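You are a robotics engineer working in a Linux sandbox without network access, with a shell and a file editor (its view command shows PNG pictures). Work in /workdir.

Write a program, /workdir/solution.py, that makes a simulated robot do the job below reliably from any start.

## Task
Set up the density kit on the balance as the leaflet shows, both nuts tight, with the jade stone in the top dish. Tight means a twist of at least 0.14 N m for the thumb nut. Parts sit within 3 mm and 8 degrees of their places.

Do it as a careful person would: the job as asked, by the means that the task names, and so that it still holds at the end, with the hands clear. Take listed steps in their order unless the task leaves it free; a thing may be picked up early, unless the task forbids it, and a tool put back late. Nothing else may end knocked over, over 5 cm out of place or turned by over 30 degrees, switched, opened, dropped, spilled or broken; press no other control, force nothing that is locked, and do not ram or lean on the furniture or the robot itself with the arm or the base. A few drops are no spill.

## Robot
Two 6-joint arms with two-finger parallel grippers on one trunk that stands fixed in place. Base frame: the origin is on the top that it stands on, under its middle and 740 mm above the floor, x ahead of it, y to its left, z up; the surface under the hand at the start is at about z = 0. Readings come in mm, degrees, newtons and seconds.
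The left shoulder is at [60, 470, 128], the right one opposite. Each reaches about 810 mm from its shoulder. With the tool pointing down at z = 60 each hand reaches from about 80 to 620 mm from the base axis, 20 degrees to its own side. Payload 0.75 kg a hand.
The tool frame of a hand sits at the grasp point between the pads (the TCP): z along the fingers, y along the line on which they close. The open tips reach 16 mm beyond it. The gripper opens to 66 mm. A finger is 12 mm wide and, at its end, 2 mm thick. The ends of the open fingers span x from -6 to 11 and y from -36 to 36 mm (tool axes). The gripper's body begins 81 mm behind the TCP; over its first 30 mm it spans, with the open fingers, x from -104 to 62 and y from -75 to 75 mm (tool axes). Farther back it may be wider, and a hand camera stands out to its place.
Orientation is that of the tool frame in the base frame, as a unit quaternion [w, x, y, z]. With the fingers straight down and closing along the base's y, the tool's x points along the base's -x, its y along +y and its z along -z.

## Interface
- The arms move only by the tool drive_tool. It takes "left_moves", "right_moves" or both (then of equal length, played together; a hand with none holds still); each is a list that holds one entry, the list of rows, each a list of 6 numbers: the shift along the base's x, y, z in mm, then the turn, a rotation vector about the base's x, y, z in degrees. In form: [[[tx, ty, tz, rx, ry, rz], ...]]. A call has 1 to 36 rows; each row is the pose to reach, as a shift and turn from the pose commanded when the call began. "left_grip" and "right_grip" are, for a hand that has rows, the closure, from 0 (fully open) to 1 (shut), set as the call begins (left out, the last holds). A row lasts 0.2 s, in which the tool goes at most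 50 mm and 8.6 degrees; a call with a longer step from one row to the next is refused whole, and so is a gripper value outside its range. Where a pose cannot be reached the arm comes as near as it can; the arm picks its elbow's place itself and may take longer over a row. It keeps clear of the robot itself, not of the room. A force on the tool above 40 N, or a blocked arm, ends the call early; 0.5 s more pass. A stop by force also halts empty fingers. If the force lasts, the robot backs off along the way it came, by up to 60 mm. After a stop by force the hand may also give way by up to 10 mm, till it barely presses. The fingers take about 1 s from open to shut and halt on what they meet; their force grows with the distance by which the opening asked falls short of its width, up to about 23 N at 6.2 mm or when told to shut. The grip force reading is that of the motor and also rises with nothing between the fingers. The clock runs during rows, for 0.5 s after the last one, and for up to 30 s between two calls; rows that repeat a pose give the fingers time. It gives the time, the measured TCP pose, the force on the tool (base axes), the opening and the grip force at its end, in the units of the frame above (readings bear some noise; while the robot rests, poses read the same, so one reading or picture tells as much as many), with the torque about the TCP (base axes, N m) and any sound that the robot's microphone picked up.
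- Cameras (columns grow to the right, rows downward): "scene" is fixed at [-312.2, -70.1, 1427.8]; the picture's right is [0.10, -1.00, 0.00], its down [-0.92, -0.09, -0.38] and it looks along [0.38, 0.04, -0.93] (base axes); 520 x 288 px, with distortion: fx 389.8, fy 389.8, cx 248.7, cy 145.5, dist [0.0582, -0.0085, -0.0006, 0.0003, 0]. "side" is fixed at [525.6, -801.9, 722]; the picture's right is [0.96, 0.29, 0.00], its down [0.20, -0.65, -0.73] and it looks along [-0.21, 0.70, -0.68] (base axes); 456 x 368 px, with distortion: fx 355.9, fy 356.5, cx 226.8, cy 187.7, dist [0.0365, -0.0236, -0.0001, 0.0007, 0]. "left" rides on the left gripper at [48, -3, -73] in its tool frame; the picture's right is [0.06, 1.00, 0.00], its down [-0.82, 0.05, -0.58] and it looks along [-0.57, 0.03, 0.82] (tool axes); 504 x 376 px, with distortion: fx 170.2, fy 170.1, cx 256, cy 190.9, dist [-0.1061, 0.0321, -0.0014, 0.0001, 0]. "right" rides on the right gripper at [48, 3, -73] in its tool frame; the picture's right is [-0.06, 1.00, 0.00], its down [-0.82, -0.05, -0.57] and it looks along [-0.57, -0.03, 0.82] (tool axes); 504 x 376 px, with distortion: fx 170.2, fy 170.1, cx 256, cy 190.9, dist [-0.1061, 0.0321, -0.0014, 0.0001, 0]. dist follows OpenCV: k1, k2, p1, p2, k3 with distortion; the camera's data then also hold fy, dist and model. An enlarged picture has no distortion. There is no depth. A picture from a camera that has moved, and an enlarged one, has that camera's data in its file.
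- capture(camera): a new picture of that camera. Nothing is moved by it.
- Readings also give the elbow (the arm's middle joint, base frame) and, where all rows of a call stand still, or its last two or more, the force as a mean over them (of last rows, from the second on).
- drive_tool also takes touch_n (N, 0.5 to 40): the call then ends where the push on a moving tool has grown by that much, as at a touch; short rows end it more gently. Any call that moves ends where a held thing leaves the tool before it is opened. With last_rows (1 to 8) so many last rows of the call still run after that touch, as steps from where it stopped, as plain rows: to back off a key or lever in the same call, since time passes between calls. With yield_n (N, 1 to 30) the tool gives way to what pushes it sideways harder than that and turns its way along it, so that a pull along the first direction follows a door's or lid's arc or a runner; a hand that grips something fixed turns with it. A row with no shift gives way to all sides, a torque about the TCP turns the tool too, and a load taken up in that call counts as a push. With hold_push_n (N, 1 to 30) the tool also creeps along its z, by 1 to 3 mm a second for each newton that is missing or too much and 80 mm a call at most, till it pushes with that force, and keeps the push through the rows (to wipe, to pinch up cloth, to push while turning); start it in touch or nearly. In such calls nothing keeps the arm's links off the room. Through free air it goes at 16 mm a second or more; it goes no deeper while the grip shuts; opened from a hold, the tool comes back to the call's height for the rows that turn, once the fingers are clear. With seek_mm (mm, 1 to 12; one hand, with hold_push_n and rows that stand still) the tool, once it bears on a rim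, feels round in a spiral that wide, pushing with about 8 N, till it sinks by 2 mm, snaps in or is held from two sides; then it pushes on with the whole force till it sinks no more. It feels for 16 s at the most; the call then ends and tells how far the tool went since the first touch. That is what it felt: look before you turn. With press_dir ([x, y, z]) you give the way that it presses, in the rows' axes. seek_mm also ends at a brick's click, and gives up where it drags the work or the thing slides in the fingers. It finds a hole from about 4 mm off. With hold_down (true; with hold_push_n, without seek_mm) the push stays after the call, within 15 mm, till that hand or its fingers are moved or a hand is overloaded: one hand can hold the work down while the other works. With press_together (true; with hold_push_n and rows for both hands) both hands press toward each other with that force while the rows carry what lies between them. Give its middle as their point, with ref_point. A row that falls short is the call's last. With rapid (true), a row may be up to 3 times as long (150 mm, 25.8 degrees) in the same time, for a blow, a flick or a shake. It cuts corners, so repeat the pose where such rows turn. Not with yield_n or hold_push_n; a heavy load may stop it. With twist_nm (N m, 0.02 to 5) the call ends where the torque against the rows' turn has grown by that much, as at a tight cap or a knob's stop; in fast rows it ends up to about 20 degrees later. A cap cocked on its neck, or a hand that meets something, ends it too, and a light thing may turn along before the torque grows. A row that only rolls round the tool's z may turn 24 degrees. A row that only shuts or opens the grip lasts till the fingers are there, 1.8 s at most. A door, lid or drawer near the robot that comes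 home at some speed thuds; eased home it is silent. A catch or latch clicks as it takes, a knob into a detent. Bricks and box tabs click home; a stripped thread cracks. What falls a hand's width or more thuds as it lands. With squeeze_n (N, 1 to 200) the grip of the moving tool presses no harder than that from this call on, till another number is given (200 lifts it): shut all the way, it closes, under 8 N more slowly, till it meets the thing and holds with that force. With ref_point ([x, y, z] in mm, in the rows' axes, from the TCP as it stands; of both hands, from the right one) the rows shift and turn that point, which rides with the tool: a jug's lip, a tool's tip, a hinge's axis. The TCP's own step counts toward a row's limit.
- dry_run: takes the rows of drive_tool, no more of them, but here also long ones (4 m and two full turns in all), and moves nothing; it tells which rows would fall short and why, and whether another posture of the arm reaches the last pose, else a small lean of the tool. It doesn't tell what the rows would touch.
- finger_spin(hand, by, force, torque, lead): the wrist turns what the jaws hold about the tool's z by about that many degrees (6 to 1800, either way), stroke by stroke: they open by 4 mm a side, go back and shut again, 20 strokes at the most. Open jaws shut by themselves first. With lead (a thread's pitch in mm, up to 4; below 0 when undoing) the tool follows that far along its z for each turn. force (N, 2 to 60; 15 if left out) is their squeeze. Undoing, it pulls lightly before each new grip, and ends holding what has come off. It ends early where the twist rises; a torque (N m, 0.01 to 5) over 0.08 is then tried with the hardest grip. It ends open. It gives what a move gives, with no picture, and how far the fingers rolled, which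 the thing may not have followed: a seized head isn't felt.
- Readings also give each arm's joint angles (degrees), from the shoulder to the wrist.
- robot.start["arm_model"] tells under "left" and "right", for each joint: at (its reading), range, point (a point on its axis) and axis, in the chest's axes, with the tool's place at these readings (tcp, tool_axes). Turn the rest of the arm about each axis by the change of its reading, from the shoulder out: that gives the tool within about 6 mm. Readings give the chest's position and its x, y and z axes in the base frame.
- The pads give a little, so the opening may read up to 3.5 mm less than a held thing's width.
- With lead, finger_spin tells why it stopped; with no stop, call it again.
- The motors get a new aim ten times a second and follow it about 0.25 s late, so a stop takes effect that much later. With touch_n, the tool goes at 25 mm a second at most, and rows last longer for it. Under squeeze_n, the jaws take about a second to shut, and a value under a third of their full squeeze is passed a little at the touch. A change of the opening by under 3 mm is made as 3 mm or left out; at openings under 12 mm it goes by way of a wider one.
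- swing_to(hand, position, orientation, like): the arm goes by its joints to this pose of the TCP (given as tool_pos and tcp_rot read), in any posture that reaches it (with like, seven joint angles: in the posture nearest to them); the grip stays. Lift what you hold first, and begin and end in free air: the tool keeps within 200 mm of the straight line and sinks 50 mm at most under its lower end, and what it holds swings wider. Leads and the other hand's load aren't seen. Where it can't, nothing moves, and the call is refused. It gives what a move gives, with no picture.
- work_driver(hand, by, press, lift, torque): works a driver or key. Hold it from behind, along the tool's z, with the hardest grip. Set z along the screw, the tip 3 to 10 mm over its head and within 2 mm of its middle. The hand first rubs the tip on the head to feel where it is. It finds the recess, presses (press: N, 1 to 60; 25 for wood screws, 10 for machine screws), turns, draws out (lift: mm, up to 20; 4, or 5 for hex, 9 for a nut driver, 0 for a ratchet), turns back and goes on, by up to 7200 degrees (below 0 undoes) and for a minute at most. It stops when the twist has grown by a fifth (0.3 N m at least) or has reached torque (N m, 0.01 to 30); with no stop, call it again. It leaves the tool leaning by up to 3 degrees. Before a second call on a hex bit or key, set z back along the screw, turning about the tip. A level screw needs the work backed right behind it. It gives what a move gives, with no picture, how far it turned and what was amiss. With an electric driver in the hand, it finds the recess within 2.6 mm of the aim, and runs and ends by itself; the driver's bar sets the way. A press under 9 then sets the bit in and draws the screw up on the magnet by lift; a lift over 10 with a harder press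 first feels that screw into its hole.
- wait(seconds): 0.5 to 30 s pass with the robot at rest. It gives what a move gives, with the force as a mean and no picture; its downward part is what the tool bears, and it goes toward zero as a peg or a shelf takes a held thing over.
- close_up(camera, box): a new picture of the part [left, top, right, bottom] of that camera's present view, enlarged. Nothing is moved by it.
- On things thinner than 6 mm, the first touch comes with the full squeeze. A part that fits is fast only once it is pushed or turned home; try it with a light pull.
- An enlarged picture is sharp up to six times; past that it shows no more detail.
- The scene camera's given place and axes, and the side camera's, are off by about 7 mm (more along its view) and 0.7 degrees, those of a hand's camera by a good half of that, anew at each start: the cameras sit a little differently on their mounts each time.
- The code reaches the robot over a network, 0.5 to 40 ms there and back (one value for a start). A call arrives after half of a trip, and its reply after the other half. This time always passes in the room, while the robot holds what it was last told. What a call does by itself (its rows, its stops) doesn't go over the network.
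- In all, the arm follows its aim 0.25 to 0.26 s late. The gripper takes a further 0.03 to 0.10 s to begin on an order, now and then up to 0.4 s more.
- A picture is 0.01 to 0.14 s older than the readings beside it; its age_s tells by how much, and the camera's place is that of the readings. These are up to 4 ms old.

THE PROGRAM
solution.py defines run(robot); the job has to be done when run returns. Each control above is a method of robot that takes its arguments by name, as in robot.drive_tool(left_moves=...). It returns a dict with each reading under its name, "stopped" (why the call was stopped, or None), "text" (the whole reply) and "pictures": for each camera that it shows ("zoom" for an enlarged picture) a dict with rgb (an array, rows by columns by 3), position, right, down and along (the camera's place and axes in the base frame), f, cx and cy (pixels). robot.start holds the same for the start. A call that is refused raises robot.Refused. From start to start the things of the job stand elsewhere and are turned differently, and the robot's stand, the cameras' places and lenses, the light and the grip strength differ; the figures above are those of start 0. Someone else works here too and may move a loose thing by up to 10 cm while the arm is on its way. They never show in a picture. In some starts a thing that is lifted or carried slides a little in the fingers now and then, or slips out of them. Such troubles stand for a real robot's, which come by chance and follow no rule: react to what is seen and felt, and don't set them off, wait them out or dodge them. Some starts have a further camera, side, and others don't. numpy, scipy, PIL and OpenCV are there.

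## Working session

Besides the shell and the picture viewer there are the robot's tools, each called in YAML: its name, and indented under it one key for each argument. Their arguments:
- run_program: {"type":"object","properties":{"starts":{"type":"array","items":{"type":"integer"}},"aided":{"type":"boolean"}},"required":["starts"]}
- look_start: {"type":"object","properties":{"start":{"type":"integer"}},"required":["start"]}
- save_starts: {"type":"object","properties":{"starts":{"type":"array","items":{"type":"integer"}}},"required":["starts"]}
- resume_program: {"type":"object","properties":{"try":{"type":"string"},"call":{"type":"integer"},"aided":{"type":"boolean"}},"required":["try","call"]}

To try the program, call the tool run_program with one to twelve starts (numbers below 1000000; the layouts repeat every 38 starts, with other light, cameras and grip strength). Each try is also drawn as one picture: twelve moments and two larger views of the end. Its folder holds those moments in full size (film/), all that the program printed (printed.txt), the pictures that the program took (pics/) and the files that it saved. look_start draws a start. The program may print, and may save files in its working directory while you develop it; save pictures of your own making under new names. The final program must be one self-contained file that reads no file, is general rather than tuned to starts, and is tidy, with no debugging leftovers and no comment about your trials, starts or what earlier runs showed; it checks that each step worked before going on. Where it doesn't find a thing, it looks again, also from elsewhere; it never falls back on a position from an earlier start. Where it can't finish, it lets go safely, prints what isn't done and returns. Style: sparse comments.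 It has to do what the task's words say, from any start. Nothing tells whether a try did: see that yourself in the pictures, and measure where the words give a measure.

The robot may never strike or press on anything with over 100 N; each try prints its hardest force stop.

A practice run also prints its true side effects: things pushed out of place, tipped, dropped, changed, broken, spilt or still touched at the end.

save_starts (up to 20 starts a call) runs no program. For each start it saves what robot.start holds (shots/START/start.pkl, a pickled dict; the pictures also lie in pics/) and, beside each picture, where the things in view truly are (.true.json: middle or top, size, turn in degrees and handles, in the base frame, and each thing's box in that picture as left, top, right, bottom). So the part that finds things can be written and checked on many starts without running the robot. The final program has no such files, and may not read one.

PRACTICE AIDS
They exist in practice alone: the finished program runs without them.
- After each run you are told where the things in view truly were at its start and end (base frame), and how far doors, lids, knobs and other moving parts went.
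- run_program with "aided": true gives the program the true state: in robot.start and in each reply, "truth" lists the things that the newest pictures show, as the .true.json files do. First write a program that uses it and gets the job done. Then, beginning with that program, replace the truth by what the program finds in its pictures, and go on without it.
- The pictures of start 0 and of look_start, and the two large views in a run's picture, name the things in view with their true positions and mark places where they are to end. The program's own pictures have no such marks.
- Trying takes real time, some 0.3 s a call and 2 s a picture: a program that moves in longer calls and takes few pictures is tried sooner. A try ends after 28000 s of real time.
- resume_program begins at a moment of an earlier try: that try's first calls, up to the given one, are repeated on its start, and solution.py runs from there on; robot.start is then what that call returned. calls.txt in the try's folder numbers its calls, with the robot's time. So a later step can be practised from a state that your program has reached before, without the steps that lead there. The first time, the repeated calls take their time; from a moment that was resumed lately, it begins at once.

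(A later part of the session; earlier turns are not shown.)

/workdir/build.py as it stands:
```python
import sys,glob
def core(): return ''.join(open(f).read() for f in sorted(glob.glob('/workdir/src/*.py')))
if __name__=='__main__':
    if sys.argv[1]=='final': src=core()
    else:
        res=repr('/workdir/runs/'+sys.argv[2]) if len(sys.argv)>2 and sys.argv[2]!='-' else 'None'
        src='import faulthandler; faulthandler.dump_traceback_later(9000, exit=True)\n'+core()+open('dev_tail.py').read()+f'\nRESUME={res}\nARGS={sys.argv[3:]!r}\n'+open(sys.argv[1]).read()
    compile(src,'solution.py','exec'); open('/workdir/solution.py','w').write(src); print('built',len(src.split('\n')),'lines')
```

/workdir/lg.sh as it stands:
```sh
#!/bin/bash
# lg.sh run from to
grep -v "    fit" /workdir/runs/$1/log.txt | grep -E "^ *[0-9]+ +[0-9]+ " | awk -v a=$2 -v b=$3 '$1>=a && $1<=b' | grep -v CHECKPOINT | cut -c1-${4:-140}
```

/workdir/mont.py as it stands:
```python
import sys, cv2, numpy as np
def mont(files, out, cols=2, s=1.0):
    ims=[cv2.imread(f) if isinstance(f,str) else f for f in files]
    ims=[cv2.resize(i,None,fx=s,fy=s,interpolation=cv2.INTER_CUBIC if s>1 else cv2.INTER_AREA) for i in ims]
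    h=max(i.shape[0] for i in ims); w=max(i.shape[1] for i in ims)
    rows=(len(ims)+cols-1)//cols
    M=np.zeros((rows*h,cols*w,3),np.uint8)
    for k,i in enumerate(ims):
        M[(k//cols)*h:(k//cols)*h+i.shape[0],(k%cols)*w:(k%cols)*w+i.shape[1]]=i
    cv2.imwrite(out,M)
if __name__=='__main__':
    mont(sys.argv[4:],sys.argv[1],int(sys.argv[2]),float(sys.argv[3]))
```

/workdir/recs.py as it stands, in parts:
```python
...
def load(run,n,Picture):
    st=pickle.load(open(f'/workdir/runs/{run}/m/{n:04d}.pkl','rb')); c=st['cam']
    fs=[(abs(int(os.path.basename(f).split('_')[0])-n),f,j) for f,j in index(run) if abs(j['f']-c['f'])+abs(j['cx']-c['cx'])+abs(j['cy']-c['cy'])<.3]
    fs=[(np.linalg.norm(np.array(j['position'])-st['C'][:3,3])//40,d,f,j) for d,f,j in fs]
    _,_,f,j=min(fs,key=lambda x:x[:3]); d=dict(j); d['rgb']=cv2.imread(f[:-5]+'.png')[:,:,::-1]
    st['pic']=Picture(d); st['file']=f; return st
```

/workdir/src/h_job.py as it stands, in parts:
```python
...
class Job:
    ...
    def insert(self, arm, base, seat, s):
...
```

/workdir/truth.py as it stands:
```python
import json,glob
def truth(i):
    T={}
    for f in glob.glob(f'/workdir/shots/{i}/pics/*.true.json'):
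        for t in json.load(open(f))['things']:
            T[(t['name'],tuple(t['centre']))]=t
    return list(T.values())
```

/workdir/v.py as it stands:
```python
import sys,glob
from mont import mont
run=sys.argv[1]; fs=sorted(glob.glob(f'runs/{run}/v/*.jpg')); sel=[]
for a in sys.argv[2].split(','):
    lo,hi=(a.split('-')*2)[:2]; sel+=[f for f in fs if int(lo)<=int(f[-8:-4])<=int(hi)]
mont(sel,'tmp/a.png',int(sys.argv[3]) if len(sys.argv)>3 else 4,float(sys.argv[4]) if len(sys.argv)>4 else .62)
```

View /workdir/runs/016_start3/film.png

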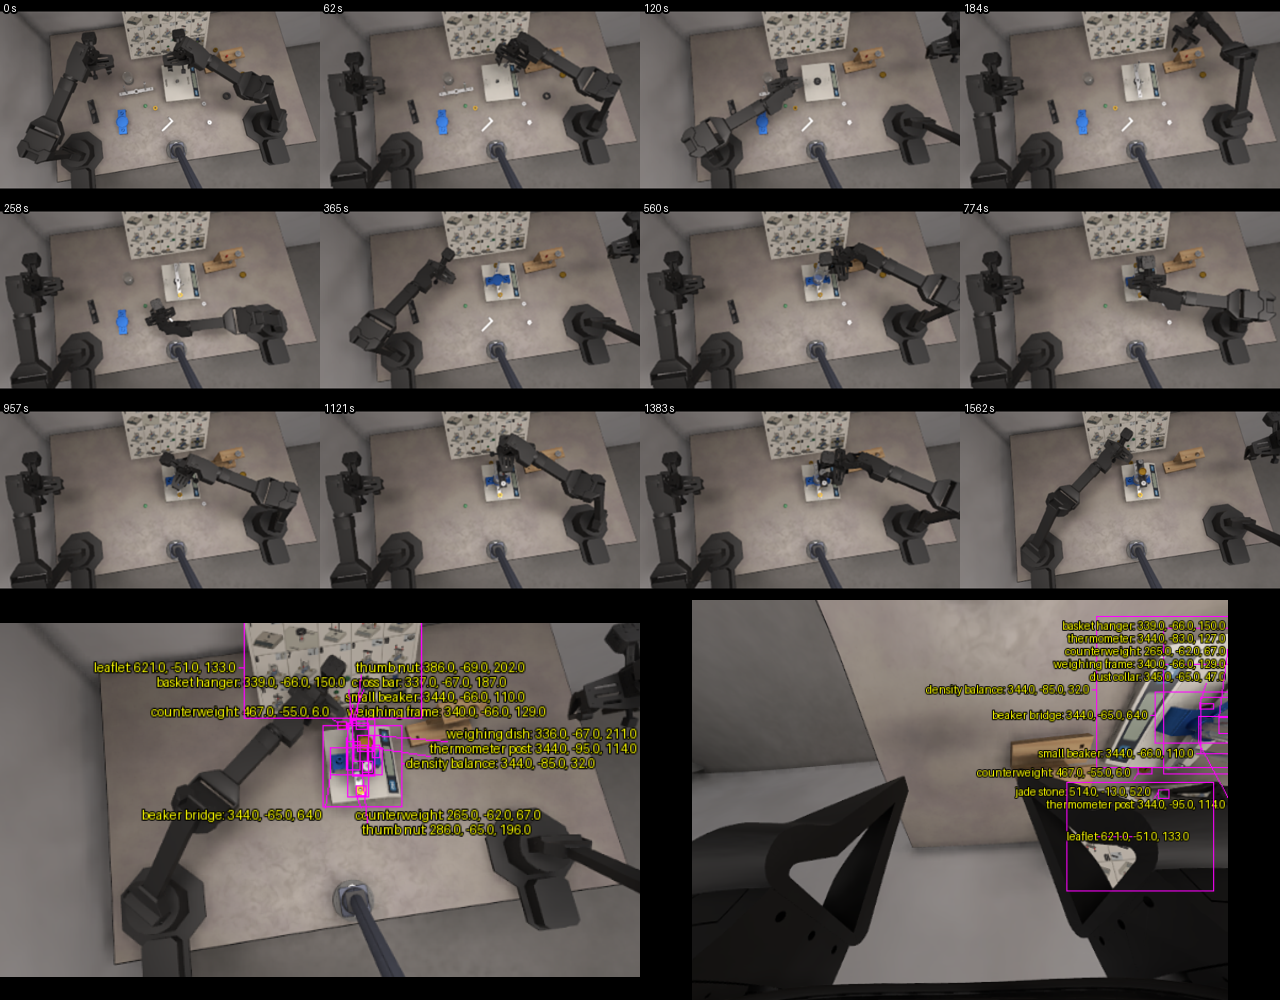

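```bash
cd /workdir && ./lg.sh 016_start3 105 150 170; echo ...; ./lg.sh 016_start3 1732 1800 170; python3 - <<'E'
import pickle,collections
L=pickle.load(open('/workdir/runs/016_start3/calls.pkl','rb')) if __import__('os').path.exists('/workdir/runs/016_start3/calls.pkl') else []
print(collections.Counter(c[1] for c in L))
for s in (5,12,16):
    L=pickle.load(open(f'/workdir/runs/016_start{s}/calls.pkl','rb')); print(s,collections.Counter(c[1] for c in L))
E
```

```text
 105   198 confirm> frame [   0.2    0.4   -0.2    0.1   -0.2 -179.5]
 105   198 === STEP (2, 'weight') clock 158.7
 105   199 pick right weight tilt 40 q [   7.   47.   65.   30.   94. -133.]
 112   217 settle> True [-1.24 -0.33  0.68 -0.29  0.32 -0.06]
 115   220 settle> True [-0.63  0.15 -0.29  0.13 -0.23  0.09]
 115   220 close_on [-0.26  0.39  0.58  0.14  0.07 -0.23]
 116   221 close_on> width 22.9
 118   225 insert right weight q [ 81.  20. 101. -46.  62. 105.]
 122   253 see_seat> miss [-1.77  1.13] h 31.8 yaw 0.0 tilt 0.3 sd [0.5 0.2 0.3] F [0.1, 1.8, 3.2]
 123   254 see_seat> miss [-1.86  0.9 ] h 31.4 yaw 0.0 tilt 0.2 sd [0.4 0.1 0.3] F [0.1, 1.8, 3.2]
 126   263 see_seat> miss [-0.11  0.34] h 14.0 yaw 0.0 tilt 0.1 sd [0.4 0.1 0.2] F [-0.1, 1.3, 2.8]
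 128   270     CATCH UP frame 0.42 -> 0.64 n175 [ 0.55  0.01  0.18  0.27  2.58 -0.46]
 128   270 see_seat> miss [ 0.74 -0.04] h 9.6 yaw 0.0 tilt 2.5 sd [0.4 0.1 0.2] F [1.2, 0.7, 2.8]
 130   279     CATCH UP frame 0.54 -> 0.62 n162 [ 0.11  0.14  0.29 -0.23  1.51 -0.27]
 130   280 see_seat> miss [0.57 0.33] h 9.9 yaw 0.0 tilt 1.1 sd [0.4 0.1 0.2] F [1.3, 0.7, 4.3]
 132   288 see_seat> miss [0.26 0.5 ] h 10.0 yaw -0.0 tilt 0.5 sd [0.4 0.1 0.2] F [-0.1, 0.5, 4.5]
 134   296 see_seat> miss [-1.38  0.41] h 11.2 yaw -0.0 tilt 0.3 sd [0.3 0.1 0.2] F [-0.5, -0.5, 7.9]
 136   305 see_seat> miss [ 0.45 -0.06] h 10.1 yaw -0.0 tilt 0.4 sd [0.3 0.1 0.2] F [0.7, 1.4, 5.1]
 138   315 see_seat> miss [-1.14 -0.79] h 11.1 yaw -0.0 tilt 0.4 sd [0.3 0.1 0.2] F [-0.2, -0.7, 6.3]
 140   325 see_seat> miss [ 1.05 -0.13] h 9.6 yaw -0.0 tilt 0.7 sd [0.3 0.1 0.2] F [1.7, 0.9, 4.9]
 142   335     CATCH UP frame 0.61 -> 0.72 n164 [ 0.12  0.55  0.24 -0.05 -1.69  0.74]
 142   335 see_seat> miss [ 1.15 -0.31] h 5.4 yaw -0.0 tilt 1.9 sd [0.4 0.1 0.3] F [2.4, 1.2, 3.2]
 145   344 see_seat> miss [ 1.29 -0.57] h 0.7 yaw -0.0 tilt 0.4 sd [0.4 0.1 0.2] F [3.6, 2.2, 2.9]
 145   344 sink> 0.7
 149   353 see_kit> frame [ 0.08  0.02  0.24  0.37 -2.95  0.47]
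 149   353     CATCH UP weight 0.63 -> 0.72 n82 [ 2.59 -0.07 -2.04  0.28  0.37  0.  ]
 149   353 confirm> weight [ -2.6   0.1  -2.   -0.6   0.5 180. ]
 149   353 === STEP (3, 'weight') clock 245.1
...
1732  3597 see_kit> frame [ 0.13  0.07  0.19  0.69 -3.19 -0.37]
1732  3597 confirm> dish [  0.1  -0.4  -0.    0.1   0.1 -15. ]
1732  3597 === STEP (13, 'jade') clock 1446.1
1732  3598 pick right jade tilt 20 q [72. 47. 58.  1. 55. -3.]
1737  3606 settle> True [ 0.42 -0.18  1.41  0.11 -0.28 -0.3 ]
1740  3609 settle> True [ 0.52 -0.39  0.62  0.07 -0.2  -0.5 ]
1740  3609 close_on [ 0.04 -0.56 -0.67  0.33 -0.12  0.41]
1741  3610 close_on> width 19.2
1743  3614 insert right jade q [57.  8. 81. -2. 67. -1.]
1745  3622     CATCH UP jade 0.70 -> 0.74 n31 [ 0.24 -0.13 -0.79 -0.07  1.04 -0.02]
1745  3622 see_seat> miss [0.94 1.03] h 25.2 yaw -0.0 tilt 0.9 sd [0.9 0.2 0.7] F [3.7, 8.8, 4.0]
1746  3626 see_seat> miss [0.4  0.83] h 25.4 yaw -0.0 tilt 1.2 sd [0.6 0.2 0.4] F [3.7, 8.8, 4.0]
1748  3634 see_seat> miss [ 0.26 -0.53] h 12.4 yaw 0.0 tilt 0.8 sd [0.4 0.1 0.3] F [5.3, 7.5, 2.7]
1749  3639 settle> True [-0.2   0.43 -0.77  0.12 -0.14  0.05]
1752  3650 SOUND ['heard: thud']
1754  3656 see_kit> frame [ 0.13  0.17  0.18  0.72 -3.52 -0.05]
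1757  3665 see_kit> frame [ 0.16  0.16  0.16  0.76 -3.41 -0.01]
1760  3675 see_kit> frame [ 0.14  0.16  0.18  0.77 -3.43  0.03]
1762  3681 see_kit> frame [ 0.16  0.16  0.16  0.68 -3.3   0.16]
1762  3681 lose jade
1762  3681 TROUBLE Trouble('the jade is not in its place') confirm<mount<advance
1762  3681 === STEP (13, 'jade') clock 1507.8
1765  3689 look_at> right [330. -68. 221.] d145
1766  3690 lose jade
1769  3698 look_at> left [330  60   5] d340
1773  3701   FOUND jade left 0.75 [502. -13.  11.] yaw -172 lean 90
1773  3701 searched left missing []
1773  3701 examine jade
1773  3701 look_at> None [502. -13.  11.] d141
1774  3709 lose jade
1774  3709 TROUBLE Trouble('no grip brings the jade to its place') fetch<mount<advance
1776  3711 === STEP (13, 'jade') clock 1534.6
1778  3717 look_at> left [480   0   5] d340
1784  3721   FOUND jade left 0.53 [507. -21.   6.] yaw 0 lean 0
1784  3721 searched left missing []
1784  3721 examine jade
1784  3721 look_at> None [507. -21.   6.] d140
1784  3722 pick left jade tilt 30 q [-48.  51.  53.   2.  46.  -4.]
1790  3734 settle> True [-0.88  0.74 -3.44  0.04  0.02  0.07]
1796  3745 settle> True [ 0.12 -0.56  0.97  0.04 -0.08 -0.11]
1796  3745 close_on [-0.89 -0.31 -0.61 -0.02 -0.03  0.14]
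1797  3746 close_on> width 19.6
1800  3751     CATCH UP jade 0.45 -> 0.64 n30 [  3.78   0.08   0.11   0.4  -12.99  -0.05]
1800  3751 TROUBLE AttributeError("'NoneType' object has no attribute 'round'") <lambda><mount<advance
1800  3751 Traceback (most recent call last):
1800  3751 Traceback (most recent call last):
1800  3751 END clock 1562.2 cpu 244
Counter({'dry_run': 1018, 'drive_tool': 528, 'close_up': 241, 'capture': 13})
5 Counter({'drive_tool': 541, 'close_up': 241, 'dry_run': 134, 'capture': 15})
12 Counter({'drive_tool': 538, 'close_up': 256, 'dry_run': 141, 'capture': 21})
16 Counter({'drive_tool': 479, 'dry_run': 214, 'close_up': 213, 'capture': 15})
```

```bash
cd /workdir && cat src/e_arm.py
```

```text
# ---------------------------------------------------------------- driving the soft arms
class Trouble(Exception):
    pass


def gravity(base, q):
    """The torques (N m) that the arm's own weight puts on its joints."""
    F = chain(base, q)
    torque = np.zeros(6)
    for k, centre, mass in ((1, (30, 0, 210), 0.8), (2, (0, 0, 105), 0.32), (3, (0, 0, -50), 0.41),
                            (4, (0, 0, 45), 0.12), (5, (-12, 0, 100), 0.75)):
        for j in range(1, k + 1):
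            (x, y, _), axis = apply(F[k], centre) - F[j][:3, 3], F[j][:3, (2, 1, 1, 2, 1, 2)[j]]
            torque[j] += 0.00981 * mass * (x * axis[1] - y * axis[0])
    return torque


class Lag:
    """How far each joint's aim has to lead it, learnt from every free move.

    Each joint has a constant, a sag, friction, friction under load and a passing drift. The last six numbers tell how
    far the pose that the robot holds as commanded lies off the one reckoned here."""
    DRIFT = np.array([0.09, 0.1, 0.13, 0.1, 0.12, 0.1])
    OFFSET = np.arange(30, 36)

    def __init__(self, base, q):
        self.base = base
        self.x = np.r_[0.05, 0, 0.17, 0, 0, 0, -0.186, 0.64, 0.072, 0, -0.05, -0.06, 0.125, 0.08, 0,
                       0, -0.4, 0.1, 0, 0, -0.05, -0.55, 0.18, 0, 0, 0, 0, 0.11, 0, 0, np.zeros(6)]
        sags = 0, 0.025, 0.025, 0.15, 0.2, 0
        self.P = spread(*np.ravel([(0.05, s, 0.08, s / 2, d) for s, d in zip(sags, self.DRIFT)]), *np.zeros(6))
        self.restart(q, 2)

    def terms(self, q, way):
        H, K = np.zeros((6, 36)), np.linalg.pinv(jacobian(self.base, q), 1e-3)
        for j, load in enumerate(gravity(self.base, q)):
            H[j, 5 * j:5 * j + 5] = 1, load, way[j], way[j] * abs(load), 1
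        H[:, 30:] = -np.c_[K[:, :3], K[:, 3:] @ fk(self.base, q)[:3, :3]]
        return H

    def lead(self, q, way):
        return self.terms(q, way) @ self.x

    def fade(self, index, keep, sigma):
        self.x[index] *= keep
        self.P[index] *= keep
        self.P[:, index] *= keep
        self.P[index, index] += np.square(sigma)

    def learn(self, q, way, seen):
        miss = jacobian(self.base, q) @ (seen - self.lead(q, way))
        if norm(miss[:3]) > 7 or norm(miss[3:]) > 2.5:
            self.fade(self.OFFSET, 1, np.repeat([norm(miss[:3]), norm(miss[3:])], 3) / 2)
        self.fade(np.arange(4, 30, 5), 0.7, 0.71 * self.DRIFT)
        self.fade(np.arange(0, 30, 5), 0.99, 0.012)
        for h, lag in zip(self.terms(q, way)[way != 0], seen[way != 0]):
            doubt = h @ self.P @ h + 0.11 ** 2
            doubt = max(doubt, (lag - h @ self.x) ** 2 / 9)
            gain = self.P @ h / doubt
            self.x += gain * (lag - h @ self.x)
            self.P -= np.outer(gain, h @ self.P)

    def restart(self, q, doubt=1):
        """At the start and after a stop, the robot takes the measured pose and half of the sag as commanded."""
        self.fade(self.OFFSET, 0, doubt * np.array([1.5, 1.5, 2, 0.3, 0.3, 0.3]))
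        sag = jacobian(self.base, q) @ self.lead(q, np.zeros(6))
        self.x[self.OFFSET] = np.r_[sag[:3], sag[3:] @ fk(self.base, q)[:3, :3]] / 2


class Arm:
    def __init__(self, robot, belief, side):
        self.robot, self.side, self.sign = robot, side, 1 if side == 'left' else -1
        self.base = np.array([60, 470 * self.sign, 128.0])
        self.reply, self.width = robot.start, robot.start[side + '_grip_width']
        self.aim = self.read_pose(robot.start)
        self.hand = Hand(belief, self.base, ik(self.base, self.aim))
        self.lag, self.known = Lag(self.base, self.hand.q), False
        self.held, self.held_width, self.unseen, self.misses = None, 52.0, 0, []
        self.wide = Picture(robot.start['pictures'][side])
        self.camera = Node(belief, self.hand, inv(self.aim) @ self.wide.given, spread(3, 3, 6, 0.4, 0.4, 0.4))

    def read_pose(self, reply):
        return from_quat(reply[self.side + '_tool_pos'], reply[self.side + '_tcp_rot'])

    @property
    def q(self):
        """The joints' true angles, as far as they are known."""
        return self.hand.q + self.hand.error

    def take(self, reply):
        if self.side + '_tool_pos' not in reply:
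            return
        self.reply, self.width = reply, reply[self.side + '_grip_width']
        coarse = np.array(reply[self.side + '_joint angles'])[[0, 1, 3, 4, 5, 6]]
        coarse[[0, 3, 5]] *= -self.sign
        q = ik(self.base, self.read_pose(reply), coarse)
        self.hand.read(coarse if q is None else q)

    @property
    def gripping(self):
        return self.width > 0.6 * self.held_width

    @property
    def twist(self):
        """The torque (N m) with which the held thing resists a clockwise turn about the vertical."""
        z = self.hand.pose[:3, 2]
        return float(z @ self.reply[self.side + '_torque'] / z[2])

    def joints(self, T):
        return ik(self.base, T, self.q)

    def aim_for(self, q, way):
        read = q - self.hand.error
        read = read + self.lag.lead(read, way)
        read[2] = max(read[2], 17)
        return fk(self.base, np.clip(read, Q_LOW, Q_HIGH))

    def send(self, aims, **options):
        """Play the commanded poses, in as few calls as the tool allows; gives the reason for a stop."""
        aims = list(aims)
        for _ in range(40):
            rows, last = [], np.zeros(6)
            while aims and len(rows) < 36 and norm(last[3:]) < 140:
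                row = diff(aims[0], self.aim)
                share = max(norm(row[:3] - last[:3]) / 48, norm(row[3:] - last[3:]) / 8.3)
                if share > 1:
                    row = last + (row - last) / np.ceil(share)
                else:
                    aims.pop(0)
                rows.append(row)
                last = row
            reply = self.robot.drive_tool(**{self.side + '_moves': [np.round(rows, 4).tolist()]}, **options)
            self.aim = moved(self.aim, last)
            self.take(reply)
            if reply['stopped']:
                self.aim = self.read_pose(reply)
                self.lag.restart(self.hand.q)
                return reply['stopped']
            if 'out of reach' in reply['text']:
                self.lag.fade(Lag.OFFSET, 1, (5, 5, 5, 1, 1, 1))
            if not aims:
                break
        return None

    def meets_itself(self, T):
        """Whether the robot would hold the tool back from the pose T near the arm's own foot or the mast."""
        out = min(((T[:3, 3] - foot) * (1, 1, 0) for foot in (self.base, np.zeros(3))), key=norm)
        if norm(out) > 235 or T[2, 3] > 125:
            return False
        high, low = (ik(self.base, pose(-5 * unit(out)) @ raised(T, height)) for height in (120, -2))
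        if high is None or low is None:
            return True
        path = [*np.linspace(self.q, high, 7)[1:], (high + low) / 2, low]
        rows = [diff(self.aim_for(q, np.zeros(6)), self.aim).tolist() for q in path]
        short = re.search(r'fall short: rows? ([\d, ]+)', self.robot.dry_run(**{self.side + '_moves': [rows]})['text'])
        return bool(short) and str(len(rows)) in re.findall(r'\d+', short[1])

    def follow(self, path, pace=1.0, free=True, rest=2, **options):
        """Run through the true joint angles of the path, leading each joint by its lag."""
        path = np.array([self.q] + list(path))
        poses = [fk(self.base, q) for q in path]
        steps = [diff(b, a) for a, b in zip(poses, poses[1:])]
        length = np.r_[0, np.cumsum([max(norm(d[:3]) / 36, norm(d[3:]) / 7.2, np.abs(dq).max() / 7.2, 1e-6) / pace
                                     for d, dq in zip(steps, np.diff(path, axis=0))])]
        n = max(1, int(np.ceil(length[-1] + min(length[-1], 2.5) - 0.3)))
        speed = np.minimum(np.minimum(np.arange(n) + 1.0, 0.7 * (n - np.arange(n))), 3)
        at = np.r_[0, np.cumsum(speed)] / speed.sum() * length[-1]
        points = np.array([np.interp(at, length, column) for column in path.T]).T
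        idle = np.ptp(path, axis=0) < 0.04
        aims, way = [], np.zeros(6)
        for before, q in zip(points, points[1:]):
            way = np.where(idle, 0, np.where(np.abs(q - before) > 0.002, np.sign(q - before), way))
            if not aims:
                aims.append(self.aim_for(before, 0.6 * way))
            aims.append(self.aim_for(q, way))
        return self.arrive(aims + aims[-1:] * rest, way * (np.abs(path[-1] - path[0]) > 0.3) * free, **options)

    def arrive(self, aims, way, **options):
        stopped = self.send(aims, **options)
        q = self.hand.q
        if way.any() and not stopped:
            self.lag.learn(q, way, ik(self.base, self.aim, q) - q)
        return stopped

    def hop(self, T, rise, free=True):
        """Up and down again onto the pose T, so that each joint comes in from the same side every time."""
        high, low = self.line(raised(T, rise))[-1], self.line(T)[-1]
        way = np.where(low - high < -0.05, -1.0, 1.0)
        back = high - way * np.maximum(np.array([0.3, 0, 0, 0.5, 0.3, 0.5]) - np.abs(low - high), 0)
        down = [self.aim_for(high + share * (low - high), way) for share in (0, 0, 0.35, 0.65, 0.87, 1, 1)]
        return self.arrive([self.aim_for(back, -way)] * 3 + down, way * free)

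    def line(self, T, start=None):
        """Joint angles along the straight way of the tool to the pose T."""
        start = self.hand.pose if start is None else start
        d = diff(T, start)
        n = int(max(norm(d[:3]) / 12, norm(d[3:]) / 5)) + 1
        path = [self.joints(moved(start, d * (i + 1) / n)) for i in range(n)]
        if any(q is None for q in path):
            raise Trouble('the %s arm does not reach that far' % self.side)
        return path

    def relax(self):
        """Take the push off whatever the tool bears on."""
        self.send([self.aim_for(self.q, np.zeros(6))] * 2)

    def grip(self, width, **options):
        self.send([self.aim], **{self.side + '_grip': float(np.clip(1 - width / 66, 0, 1))}, **options)

    @property
    def parts(self):
        return gripper(self.hand.pose, self.width)
```

```bash
cd /workdir && grep -E "see_kit> frame|STEP" runs/016_start3/log.txt | cut -c1-100 | awk 'NR<45' ; grep -E "fit weight" runs/016_start3/log.txt | awk '{print $1,$5,$6}' | tr '\n' ';' | cut -c1-2500; python3 v.py 016_start3 128-149 4 0.5
```

```text
  36    96 === STEP (0, 'collar') clock 70.4
  75   139 === STEP (1, 'frame') clock 108.3
 105   198 === STEP (2, 'weight') clock 158.7
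 149   353 see_kit> frame [ 0.08  0.02  0.24  0.37 -2.95  0.47]
 149   353 === STEP (3, 'weight') clock 245.1
 208   474 see_kit> frame [ 0.22 -0.3  -0.06 -0.59 -0.04 -0.04]
 208   475 === STEP (4, 'bridge') clock 295.5
 245   573 see_kit> frame [-0.05 -0.11 -0.31 -0.6  -0.09 -0.19]
 245   574 === STEP (5, 'beaker') clock 349.1
1052  1037 see_kit> frame [ 0.08 -0.12 -0.25 -0.31 -0.08 -0.25]
1052  1038 === STEP (6, 'post') clock 490.2
1181  1270 see_kit> frame [ 0.04 -0.12 -0.17 -0.17  0.15  0.08]
1181  1270 === STEP (7, 'thermometer') clock 591.7
1244  1611 see_kit> frame [ 0.15 -0.   -0.16 -0.3  -0.01 -0.19]
1244  1611 === STEP (8, 'bar') clock 698.4
1430  1793 see_kit> frame [ 0.17  0.08 -0.27 -0.23 -0.65 -0.3 ]
1430  1793 === STEP (9, 'nut') clock 787.2
1479  1989 see_kit> frame [ 0.09  0.49 -1.15 -0.03 -0.35 -1.31]
1490  2062 see_kit> frame [-0.2   0.5  -1.11 -0.19 -0.3  -1.7 ]
1502  2145 see_kit> frame [-0.43  0.5  -1.04 -0.22 -0.22 -1.86]
1513  2227 see_kit> frame [-0.67  0.49 -0.94 -0.01 -0.16 -1.43]
1524  2312 see_kit> frame [-0.79  0.53 -1.05 -0.08 -0.06 -1.81]
1534  2396 see_kit> frame [-0.9   0.56 -1.15 -0.04  0.03 -1.86]
1544  2498 see_kit> frame [-1.05  0.6  -1.15 -0.06  0.14 -1.33]
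1557  2599 see_kit> frame [-0.05  1.07 -0.78 -0.07 -3.76  0.56]
1557  2599 === STEP (10, 'nut') clock 1052.5
1593  2818 see_kit> frame [-0.03  0.36 -0.41  0.59 -3.89  0.08]
1605  2905 see_kit> frame [-0.06  0.35 -0.37  0.32 -3.5  -0.02]
1615  2992 see_kit> frame [-0.1   0.35 -0.35  0.3  -3.48  0.04]
1625  3082 see_kit> frame [-0.12  0.34 -0.34  0.28 -3.43  0.06]
1635  3169 see_kit> frame [-0.13  0.33 -0.33  0.45 -3.41  0.03]
1645  3244 see_kit> frame [-0.15  0.33 -0.34  0.33 -3.56  0.06]
1657  3325 see_kit> frame [-0.27  0.17 -0.29  2.27 -3.46  0.09]
1669  3399 see_kit> frame [-0.22  0.29 -0.05  2.01 -2.99 -0.14]
1669  3399 === STEP (11, 'hanger') clock 1329.8
1705  3502 see_kit> frame [ 0.15  0.18  0.24  1.49 -3.1  -0.35]
1705  3503 === STEP (12, 'dish') clock 1391.2
1732  3597 see_kit> frame [ 0.13  0.07  0.19  0.69 -3.19 -0.37]
1732  3597 === STEP (13, 'jade') clock 1446.1
1754  3656 see_kit> frame [ 0.13  0.17  0.18  0.72 -3.52 -0.05]
1757  3665 see_kit> frame [ 0.16  0.16  0.16  0.76 -3.41 -0.01]
1760  3675 see_kit> frame [ 0.14  0.16  0.18  0.77 -3.43  0.03]
1762  3681 see_kit> frame [ 0.16  0.16  0.16  0.68 -3.3   0.16]
1762  3681 === STEP (13, 'jade') clock 1507.8
110 0.77 n119;112 0.72 n225;114 0.70 n218;118 0.80 n160;122 0.49 n43;123 0.71 n130;126 0.72 n147;128 0.72 n153;130 0.73 n152;132 0.73 n153;134 0.73 n152;136 0.71 n151;138 0.73 n154;140 0.68 n150;142 0.50 n43;145 0.74 n152;149 0.71 n81;182 0.70 n120;184 0.65 n223;186 0.66 n217;190 0.78 n153;193 0.66 n41;194 0.77 n127;197 0.74 n149;199 0.72 n150;202 0.73 n148;204 0.72 n147;208 0.71 n97;1038 0.52 n79;1052 0.54 n65;1052 0.34 n17;1160 0.54 n51;1160 0.42 n50;1161 0.60 n93;1161 0.51 n83;1164 0.64 n69;1164 0.53 n95;1166 0.62 n73;1166 0.53 n93;1168 0.65 n69;1168 0.58 n95;1173 0.62 n69;1173 0.59 n92;1175 0.65 n70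;1175 0.65 n88;1177 0.68 n67;1177 0.65 n87;1181 0.61 n58;1181 0.57 n58;1196 0.59 n69;1196 0.47 n43;1197 0.57 n93;1200 0.57 n107;1202 0.57 n108;1204 0.54 n112;1206 0.53 n110;1208 0.54 n109;1210 0.59 n105;1212 0.57 n109;1214 0.54 n111;1216 0.54 n71;1216 0.43 n45;1218 0.56 n108;1220 0.58 n111;1222 0.58 n103;1224 0.62 n103;1226 0.55 n110;1228 0.61 n101;1230 0.59 n108;1236 0.61 n101;1238 0.60 n97;1240 0.60 n100;1244 0.70 n80;1244 0.48 n56;1417 0.62 n14;1557 0.52 n53;1557 0.29 n28;1572 0.13 n41;1593 0.17 n44;1605 0.15 n43;1615 0.18 n39;1625 0.10 n44;1635 0.13 n39;1645 0.16 n35;1657 0.16 n44;1669 0.55 n18;1669 0.16 n63;1687 0.14 n43;1688 0.17 n91;1691 0.17 n91;1693 0.19 n91;1701 0.13 n83;1705 0.63 n50;1705 0.16 n61;1720 0.59 n76;1720 0.14 n38;1721 0.20 n69;1724 0.21 n83;1726 0.15 n88;1728 0.13 n68;1732 0.19 n48;1745 0.61 n73;1745 0.22 n40;1746 0.18 n73;1748 0.18 n61;1754 0.21 n54;1760 0.25 n36;
```

View /workdir/tmp/a.png

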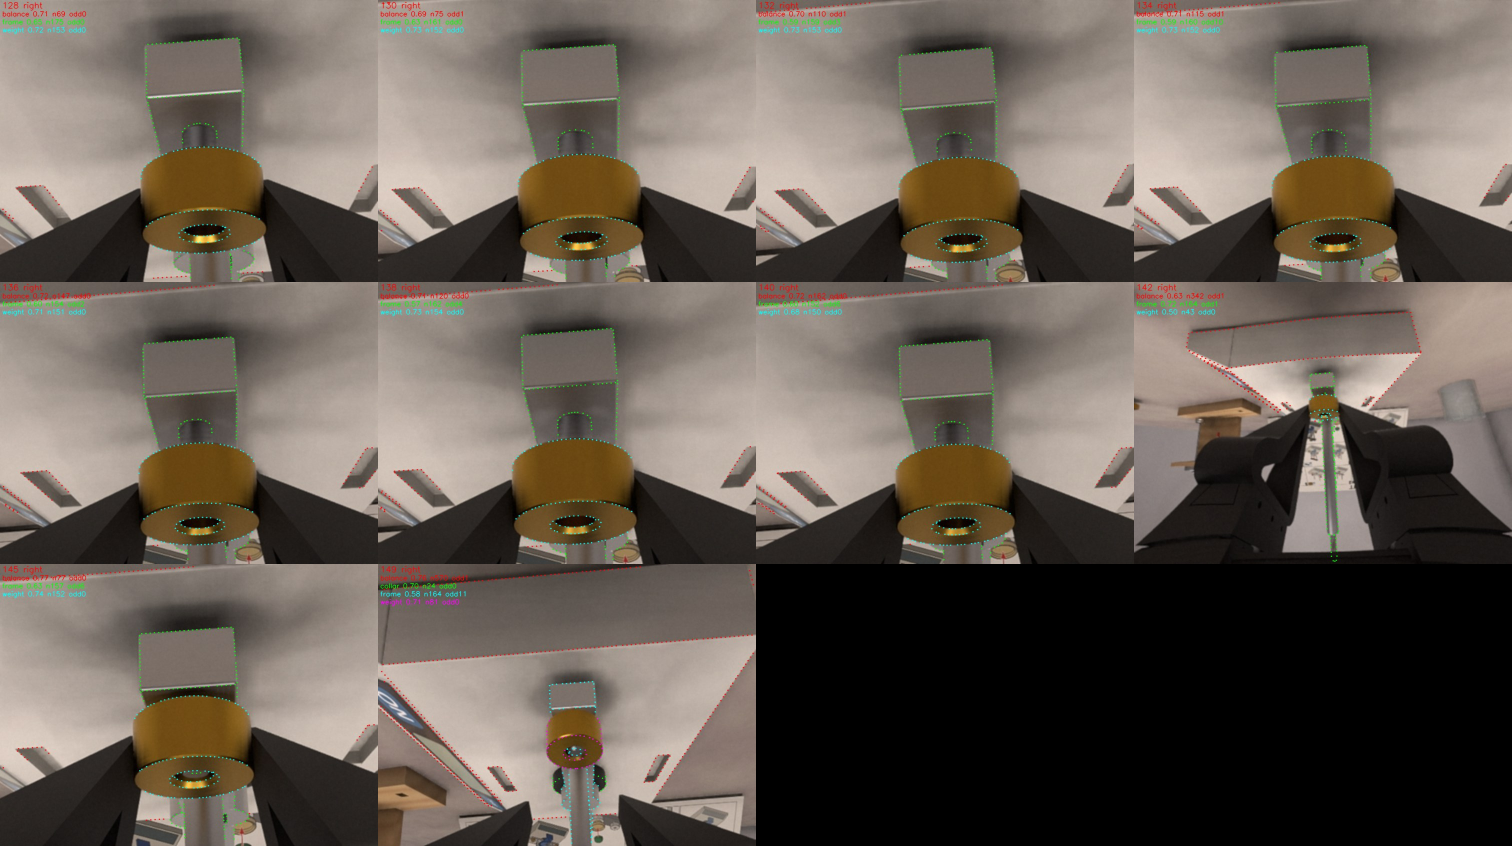

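```bash
cd /workdir && ./lg.sh 016_start3 1432 1560 170 | grep -v "see_seat"; python3 v.py 016_start3 1479-1572 4 0.5; ls runs/016_start3/film | head -30
```

```text
1443  1798 pick right nut tilt 0 q [ 81.   2. 132.  -0.  46.   6.]
1448  1810 settle> True [-0.36 -0.45 -0.87 -0.3   0.01 -0.09]
1451  1814 settle> True [ 0.23  0.21  0.05 -0.07  0.   -0.05]
1451  1814 close_on [-0.28 -0.17 -0.04  0.01  0.07  0.05]
1452  1816 close_on> width 20.4
1454  1822 insert right nut q [  62.   21.   64.   -1.   95. -131.]
1457  1839     CATCH UP frame 0.72 -> 0.85 n108 [ 0.05  0.02  0.09 -0.09  1.25  0.09]
1470  1909     CATCH UP frame 0.74 -> 0.80 n80 [-0.12  0.03 -0.77  0.21 -0.56  0.65]
1470  1909 sink> 0.2
1473  1969 swivel> 0..295 went 295 twist 0.05 w 20.4 F [5.2, 8.8, 3.8] grip 31.6
1478  1988 swivel> 295..0 went 65 twist -0.01 w 35.5 F [4.6, 9.8, 3.9] grip 0.0
1479  1989     CATCH UP frame 0.54 -> 0.60 n341 [-0.   -0.59 -0.67 -0.47 -0.73 -1.79]
1479  1989 see_kit> frame [ 0.09  0.49 -1.15 -0.03 -0.35 -1.31]
1480  1997 settle> True [ 0.01 -0.1   0.16 -0.23 -0.02 -0.04]
1484  2043 swivel> 0..295 went 295 twist 0.05 w 20.4 F [4.6, 5.7, -0.3] grip 32.0
1489  2060 swivel> 295..0 went 65 twist -0.02 w 36.3 F [4.9, 9.5, 2.7] grip 0.0
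1490  2062 see_kit> frame [-0.2   0.5  -1.11 -0.19 -0.3  -1.7 ]
1492  2069 settle> True [ 0.39 -0.4  -1.29 -0.39  0.02  0.06]
1496  2122 swivel> 0..295 went 295 twist 0.06 w 20.4 F [4.2, 5.2, -0.2] grip 32.1
1501  2144 swivel> 295..0 went 66 twist 0.01 w 35.5 F [3.9, 5.0, 0.9] grip 0.1
1502  2145 see_kit> frame [-0.43  0.5  -1.04 -0.22 -0.22 -1.86]
1503  2149 settle> True [-0.12 -0.05 -0.09 -0.28  0.01  0.29]
1507  2206 swivel> 0..295 went 295 twist 0.04 w 20.7 F [3.7, 5.0, -0.2] grip 32.4
1512  2226 swivel> 295..0 went 65 twist -0.01 w 35.9 F [4.1, 6.2, 1.7] grip 0.0
1513  2227 see_kit> frame [-0.67  0.49 -0.94 -0.01 -0.16 -1.43]
1514  2231 settle> True [-0.26 -0.11 -0.46 -0.03  0.05  0.29]
1518  2292 swivel> 0..295 went 295 twist 0.03 w 20.7 F [7.0, 9.2, 4.0] grip 32.2
1523  2311 swivel> 295..0 went 66 twist -0.04 w 35.9 F [3.3, 4.9, 0.5] grip 0.1
1524  2312 see_kit> frame [-0.79  0.53 -1.05 -0.08 -0.06 -1.81]
1524  2312 settle> True [-0.22 -0.51 -0.39  0.29 -0.1   0.12]
1528  2373 swivel> 0..295 went 295 twist -0.03 w 20.7 F [2.2, 1.3, 0.3] grip 32.3
1533  2394 swivel> 295..0 went 66 twist -0.01 w 35.5 F [3.7, 5.2, 0.9] grip 0.0
1534  2396 see_kit> frame [-0.9   0.56 -1.15 -0.04  0.03 -1.86]
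1534  2396 settle> True [ 0.62 -0.24 -0.39  0.01 -0.29 -0.22]
1538  2472 swivel> 0..295 went 295 twist 0.03 w 20.4 F [2.1, 1.4, 0.3] grip 31.4
1543  2497 swivel> 295..0 went 65 twist 0.03 w 36.6 F [6.0, 10.5, 3.3] grip 0.1
1544  2498 see_kit> frame [-1.05  0.6  -1.15 -0.06  0.14 -1.33]
1544  2498 settle> True [ 0.33 -0.41 -0.66  0.02 -0.28 -0.65]
1546  2515 swivel> 0..25 went 25 twist 0.05 w 20.4 F [-4.3, -7.4, -0.3] grip 32.7
1547  2523 swivel> 25..43 went 18 twist 0.05 w 20.4 F [-2.5, -4.6, -0.7] grip 31.9
1548  2534 swivel> 43..61 went 18 twist 0.02 w 20.4 F [1.3, 2.3, 5.3] grip 31.4
1549  2544 swivel> 61..79 went 18 twist 0.04 w 20.4 F [-3.8, -8.7, 0.7] grip 31.5
1550  2556 swivel> 79..97 went 17 twist 0.12 w 20.4 F [-0.7, -0.7, 2.9] grip 31.7
1551  2567 swivel> 97..115 went 18 twist 0.27 w 20.4 F [0.4, 0.0, 2.8] grip 32.2
1552  2577 swivel> 115..122 went 7 twist 0.36 w 20.4 F [-0.1, 0.0, 3.3] grip 32.1
1557  2599     CATCH UP frame 0.35 -> 0.55 n574 [-1.13 -0.62  0.14 -0.09  3.86  1.93]
1557  2599 see_kit> frame [-0.05  1.07 -0.78 -0.07 -3.76  0.56]
1557  2599 confirm> nut [-0.2  0.   0.2 -0.1 -0.2 15. ]
1557  2599 === STEP (10, 'nut') clock 1052.5
1557  2600 pick right nut tilt 0 q [ 62.   7. 124.   0.  48.  32.]
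00_0s.png
01_62s.png
02_120s.png
03_184s.png
04_258s.png
05_365s.png
06_560s.png
07_774s.png
08_957s.png
09_1121s.png
10_1383s.png
11_1562s.png
```

View /workdir/tmp/a.png

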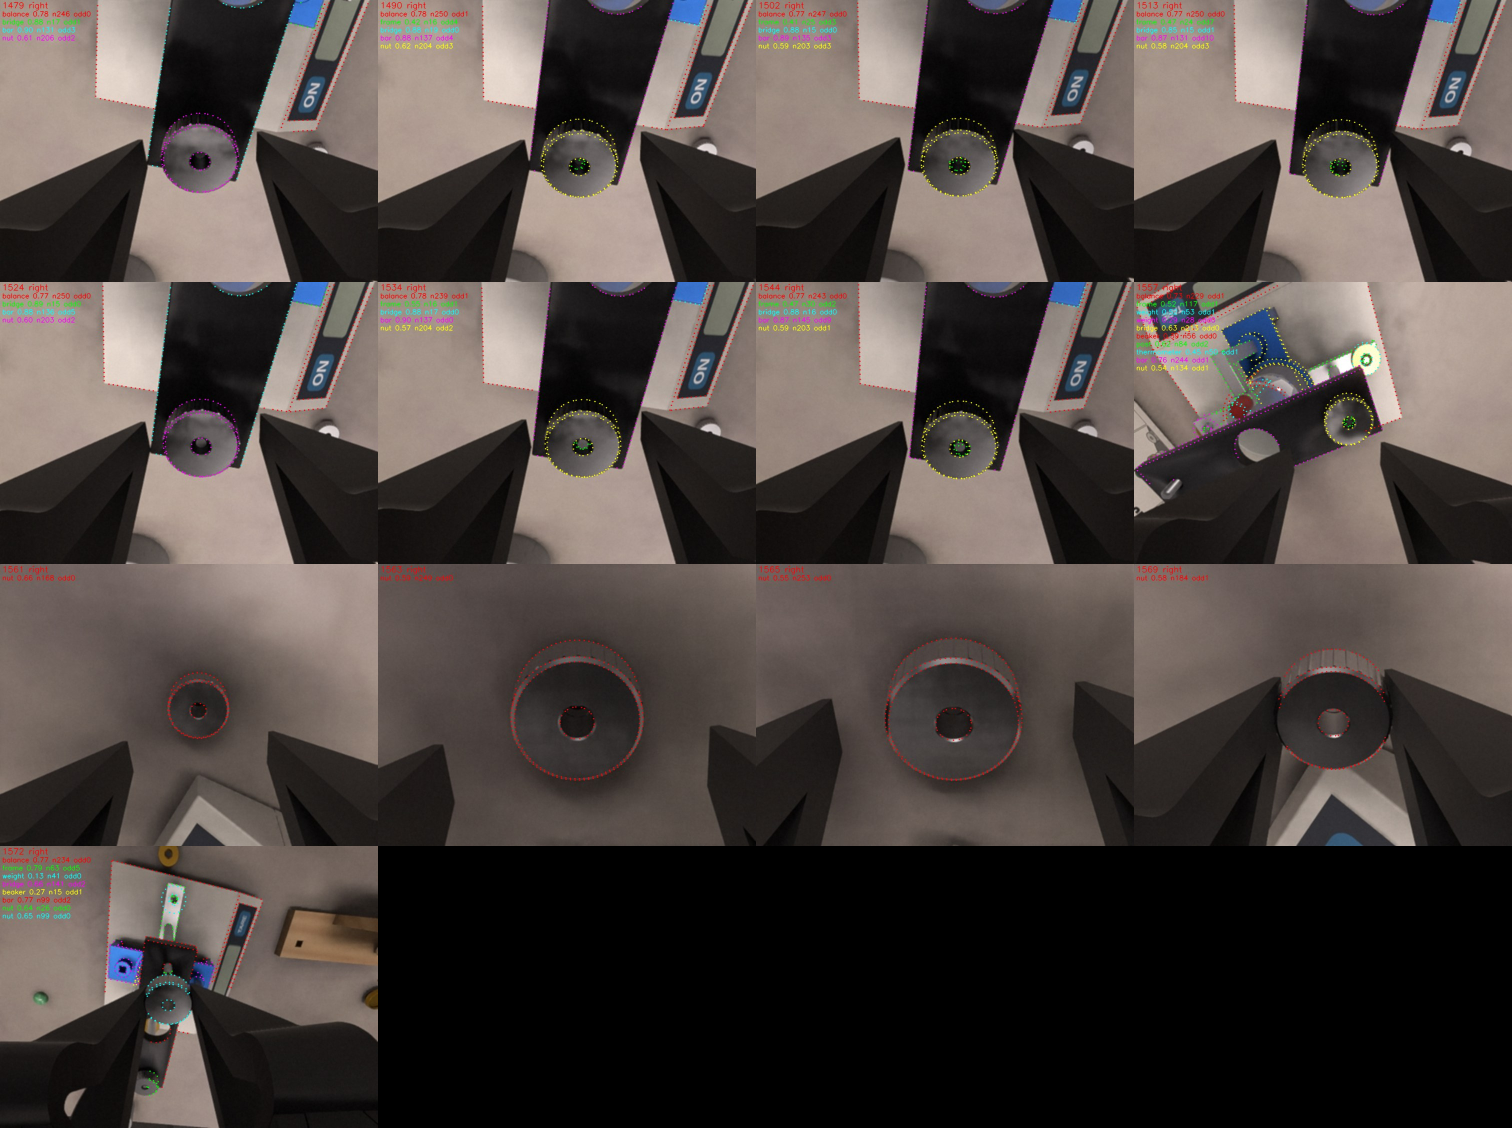

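```bash
cd /workdir && cat off.py | head -30; python3 - <<'E'
import sys; sys.path.insert(0,'/workdir')
from off import *
import pickle
L=pickle.load(open('/workdir/runs/016_start3/calls.pkl','rb'))
for n,name,k,r in L:
    if 1543<=n<=1557 and name=='drive_tool':
        rows=k['right_moves'][0]
        print(n,len(rows),np.round(rows[-1],1),k.get('right_grip'),r['right_tool_pos'],'F',r['right_force'],'T',r['right_torque'],r['right_grip_width'],r['clock'])
E
```

```text
import os; os.environ.setdefault('OMP_NUM_THREADS','1'); os.environ.setdefault('OPENBLAS_NUM_THREADS','1')
import build as _b
exec(compile(_b.core()+open('/workdir/dev_tail.py').read(),'core','exec'))
from mont import mont
from truth import truth
1543 5 [ 0.1 -0.7 -0.1 -0.3 -0.8  9.9] None [287.1, -57.2, 210.5] F [6.0, 10.5, 3.3] T [-0.2, 0.08, 0.03] 36.6 1029.8
1545 1 [0. 0. 0. 0. 0. 0.] 1.0 [286.9, -58.1, 210.5] F [-0.3, -0.4, -0.4] T [0.2, -0.08, 0.02] 20.4 1032.0
1546 9 [  0.2   4.8 -13.7  -1.1   2.7 -25. ] None [286.8, -55.5, 210.1] F [-4.3, -7.4, -0.3] T [0.21, -0.2, 0.05] 20.4 1034.7
1547 8 [  0.2   1.5  -0.2   0.2   1.  -18. ] None [286.7, -54.7, 210.2] F [-2.5, -4.6, -0.7] T [-0.13, -0.01, 0.05] 20.4 1036.8
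1548 8 [  1.4   0.9  -0.1   0.2   1.1 -18.1] None [287.8, -53.1, 210.0] F [1.3, 2.3, 5.3] T [-0.29, -0.02, 0.02] 20.4 1039.0
1549 8 [  1.    1.1  -0.    0.1   1.  -18. ] None [288.9, -52.3, 209.9] F [-3.8, -8.7, 0.7] T [0.18, -0.18, 0.04] 20.4 1041.1
1550 8 [  1.6   0.5  -0.    0.1   0.9 -18. ] None [290.3, -51.6, 209.9] F [-0.7, -0.7, 2.9] T [-0.18, -0.04, 0.12] 20.4 1043.2
1551 8 [  1.1   0.5  -0.    0.2   1.1 -18. ] None [291.5, -51.2, 209.7] F [0.4, 0.0, 2.8] T [-0.22, 0.0, 0.27] 20.4 1045.4
1552 6 [-0.   0.3 -0.   0.1  0.4 -6.9] None [291.7, -50.9, 209.6] F [-0.1, 0.0, 3.3] T [-0.21, -0.05, 0.36] 20.4 1047.1
1553 4 [-0.3 -1.5  3.5  0.6 -0.7  1.6] None [291.7, -50.8, 209.6] F [3.8, 4.8, 8.0] T [-0.33, 0.12, 0.09] 20.4 1048.5
1554 2 [ 0.1  0.4  3.6  0.1 -0.1  0.2] None [291.6, -50.8, 209.7] F [-1.9, -3.8, -0.2] T [0.15, -0.01, 0.08] 20.4 1049.4
1555 1 [0. 0. 0. 0. 0. 0.] 0.4545454545454546 [291.6, -50.8, 209.8] F [-1.6, -3.1, -2.2] T [0.14, -0.08, -0.02] 35.5 1050.3
1556 8 [ 0.6  1.1 22.9 -0.9  0.5  0.1] None [291.3, -50.3, 238.7] F [-6.2, -8.9, -4.7] T [0.16, -0.17, -0.01] 35.5 1052.5
```

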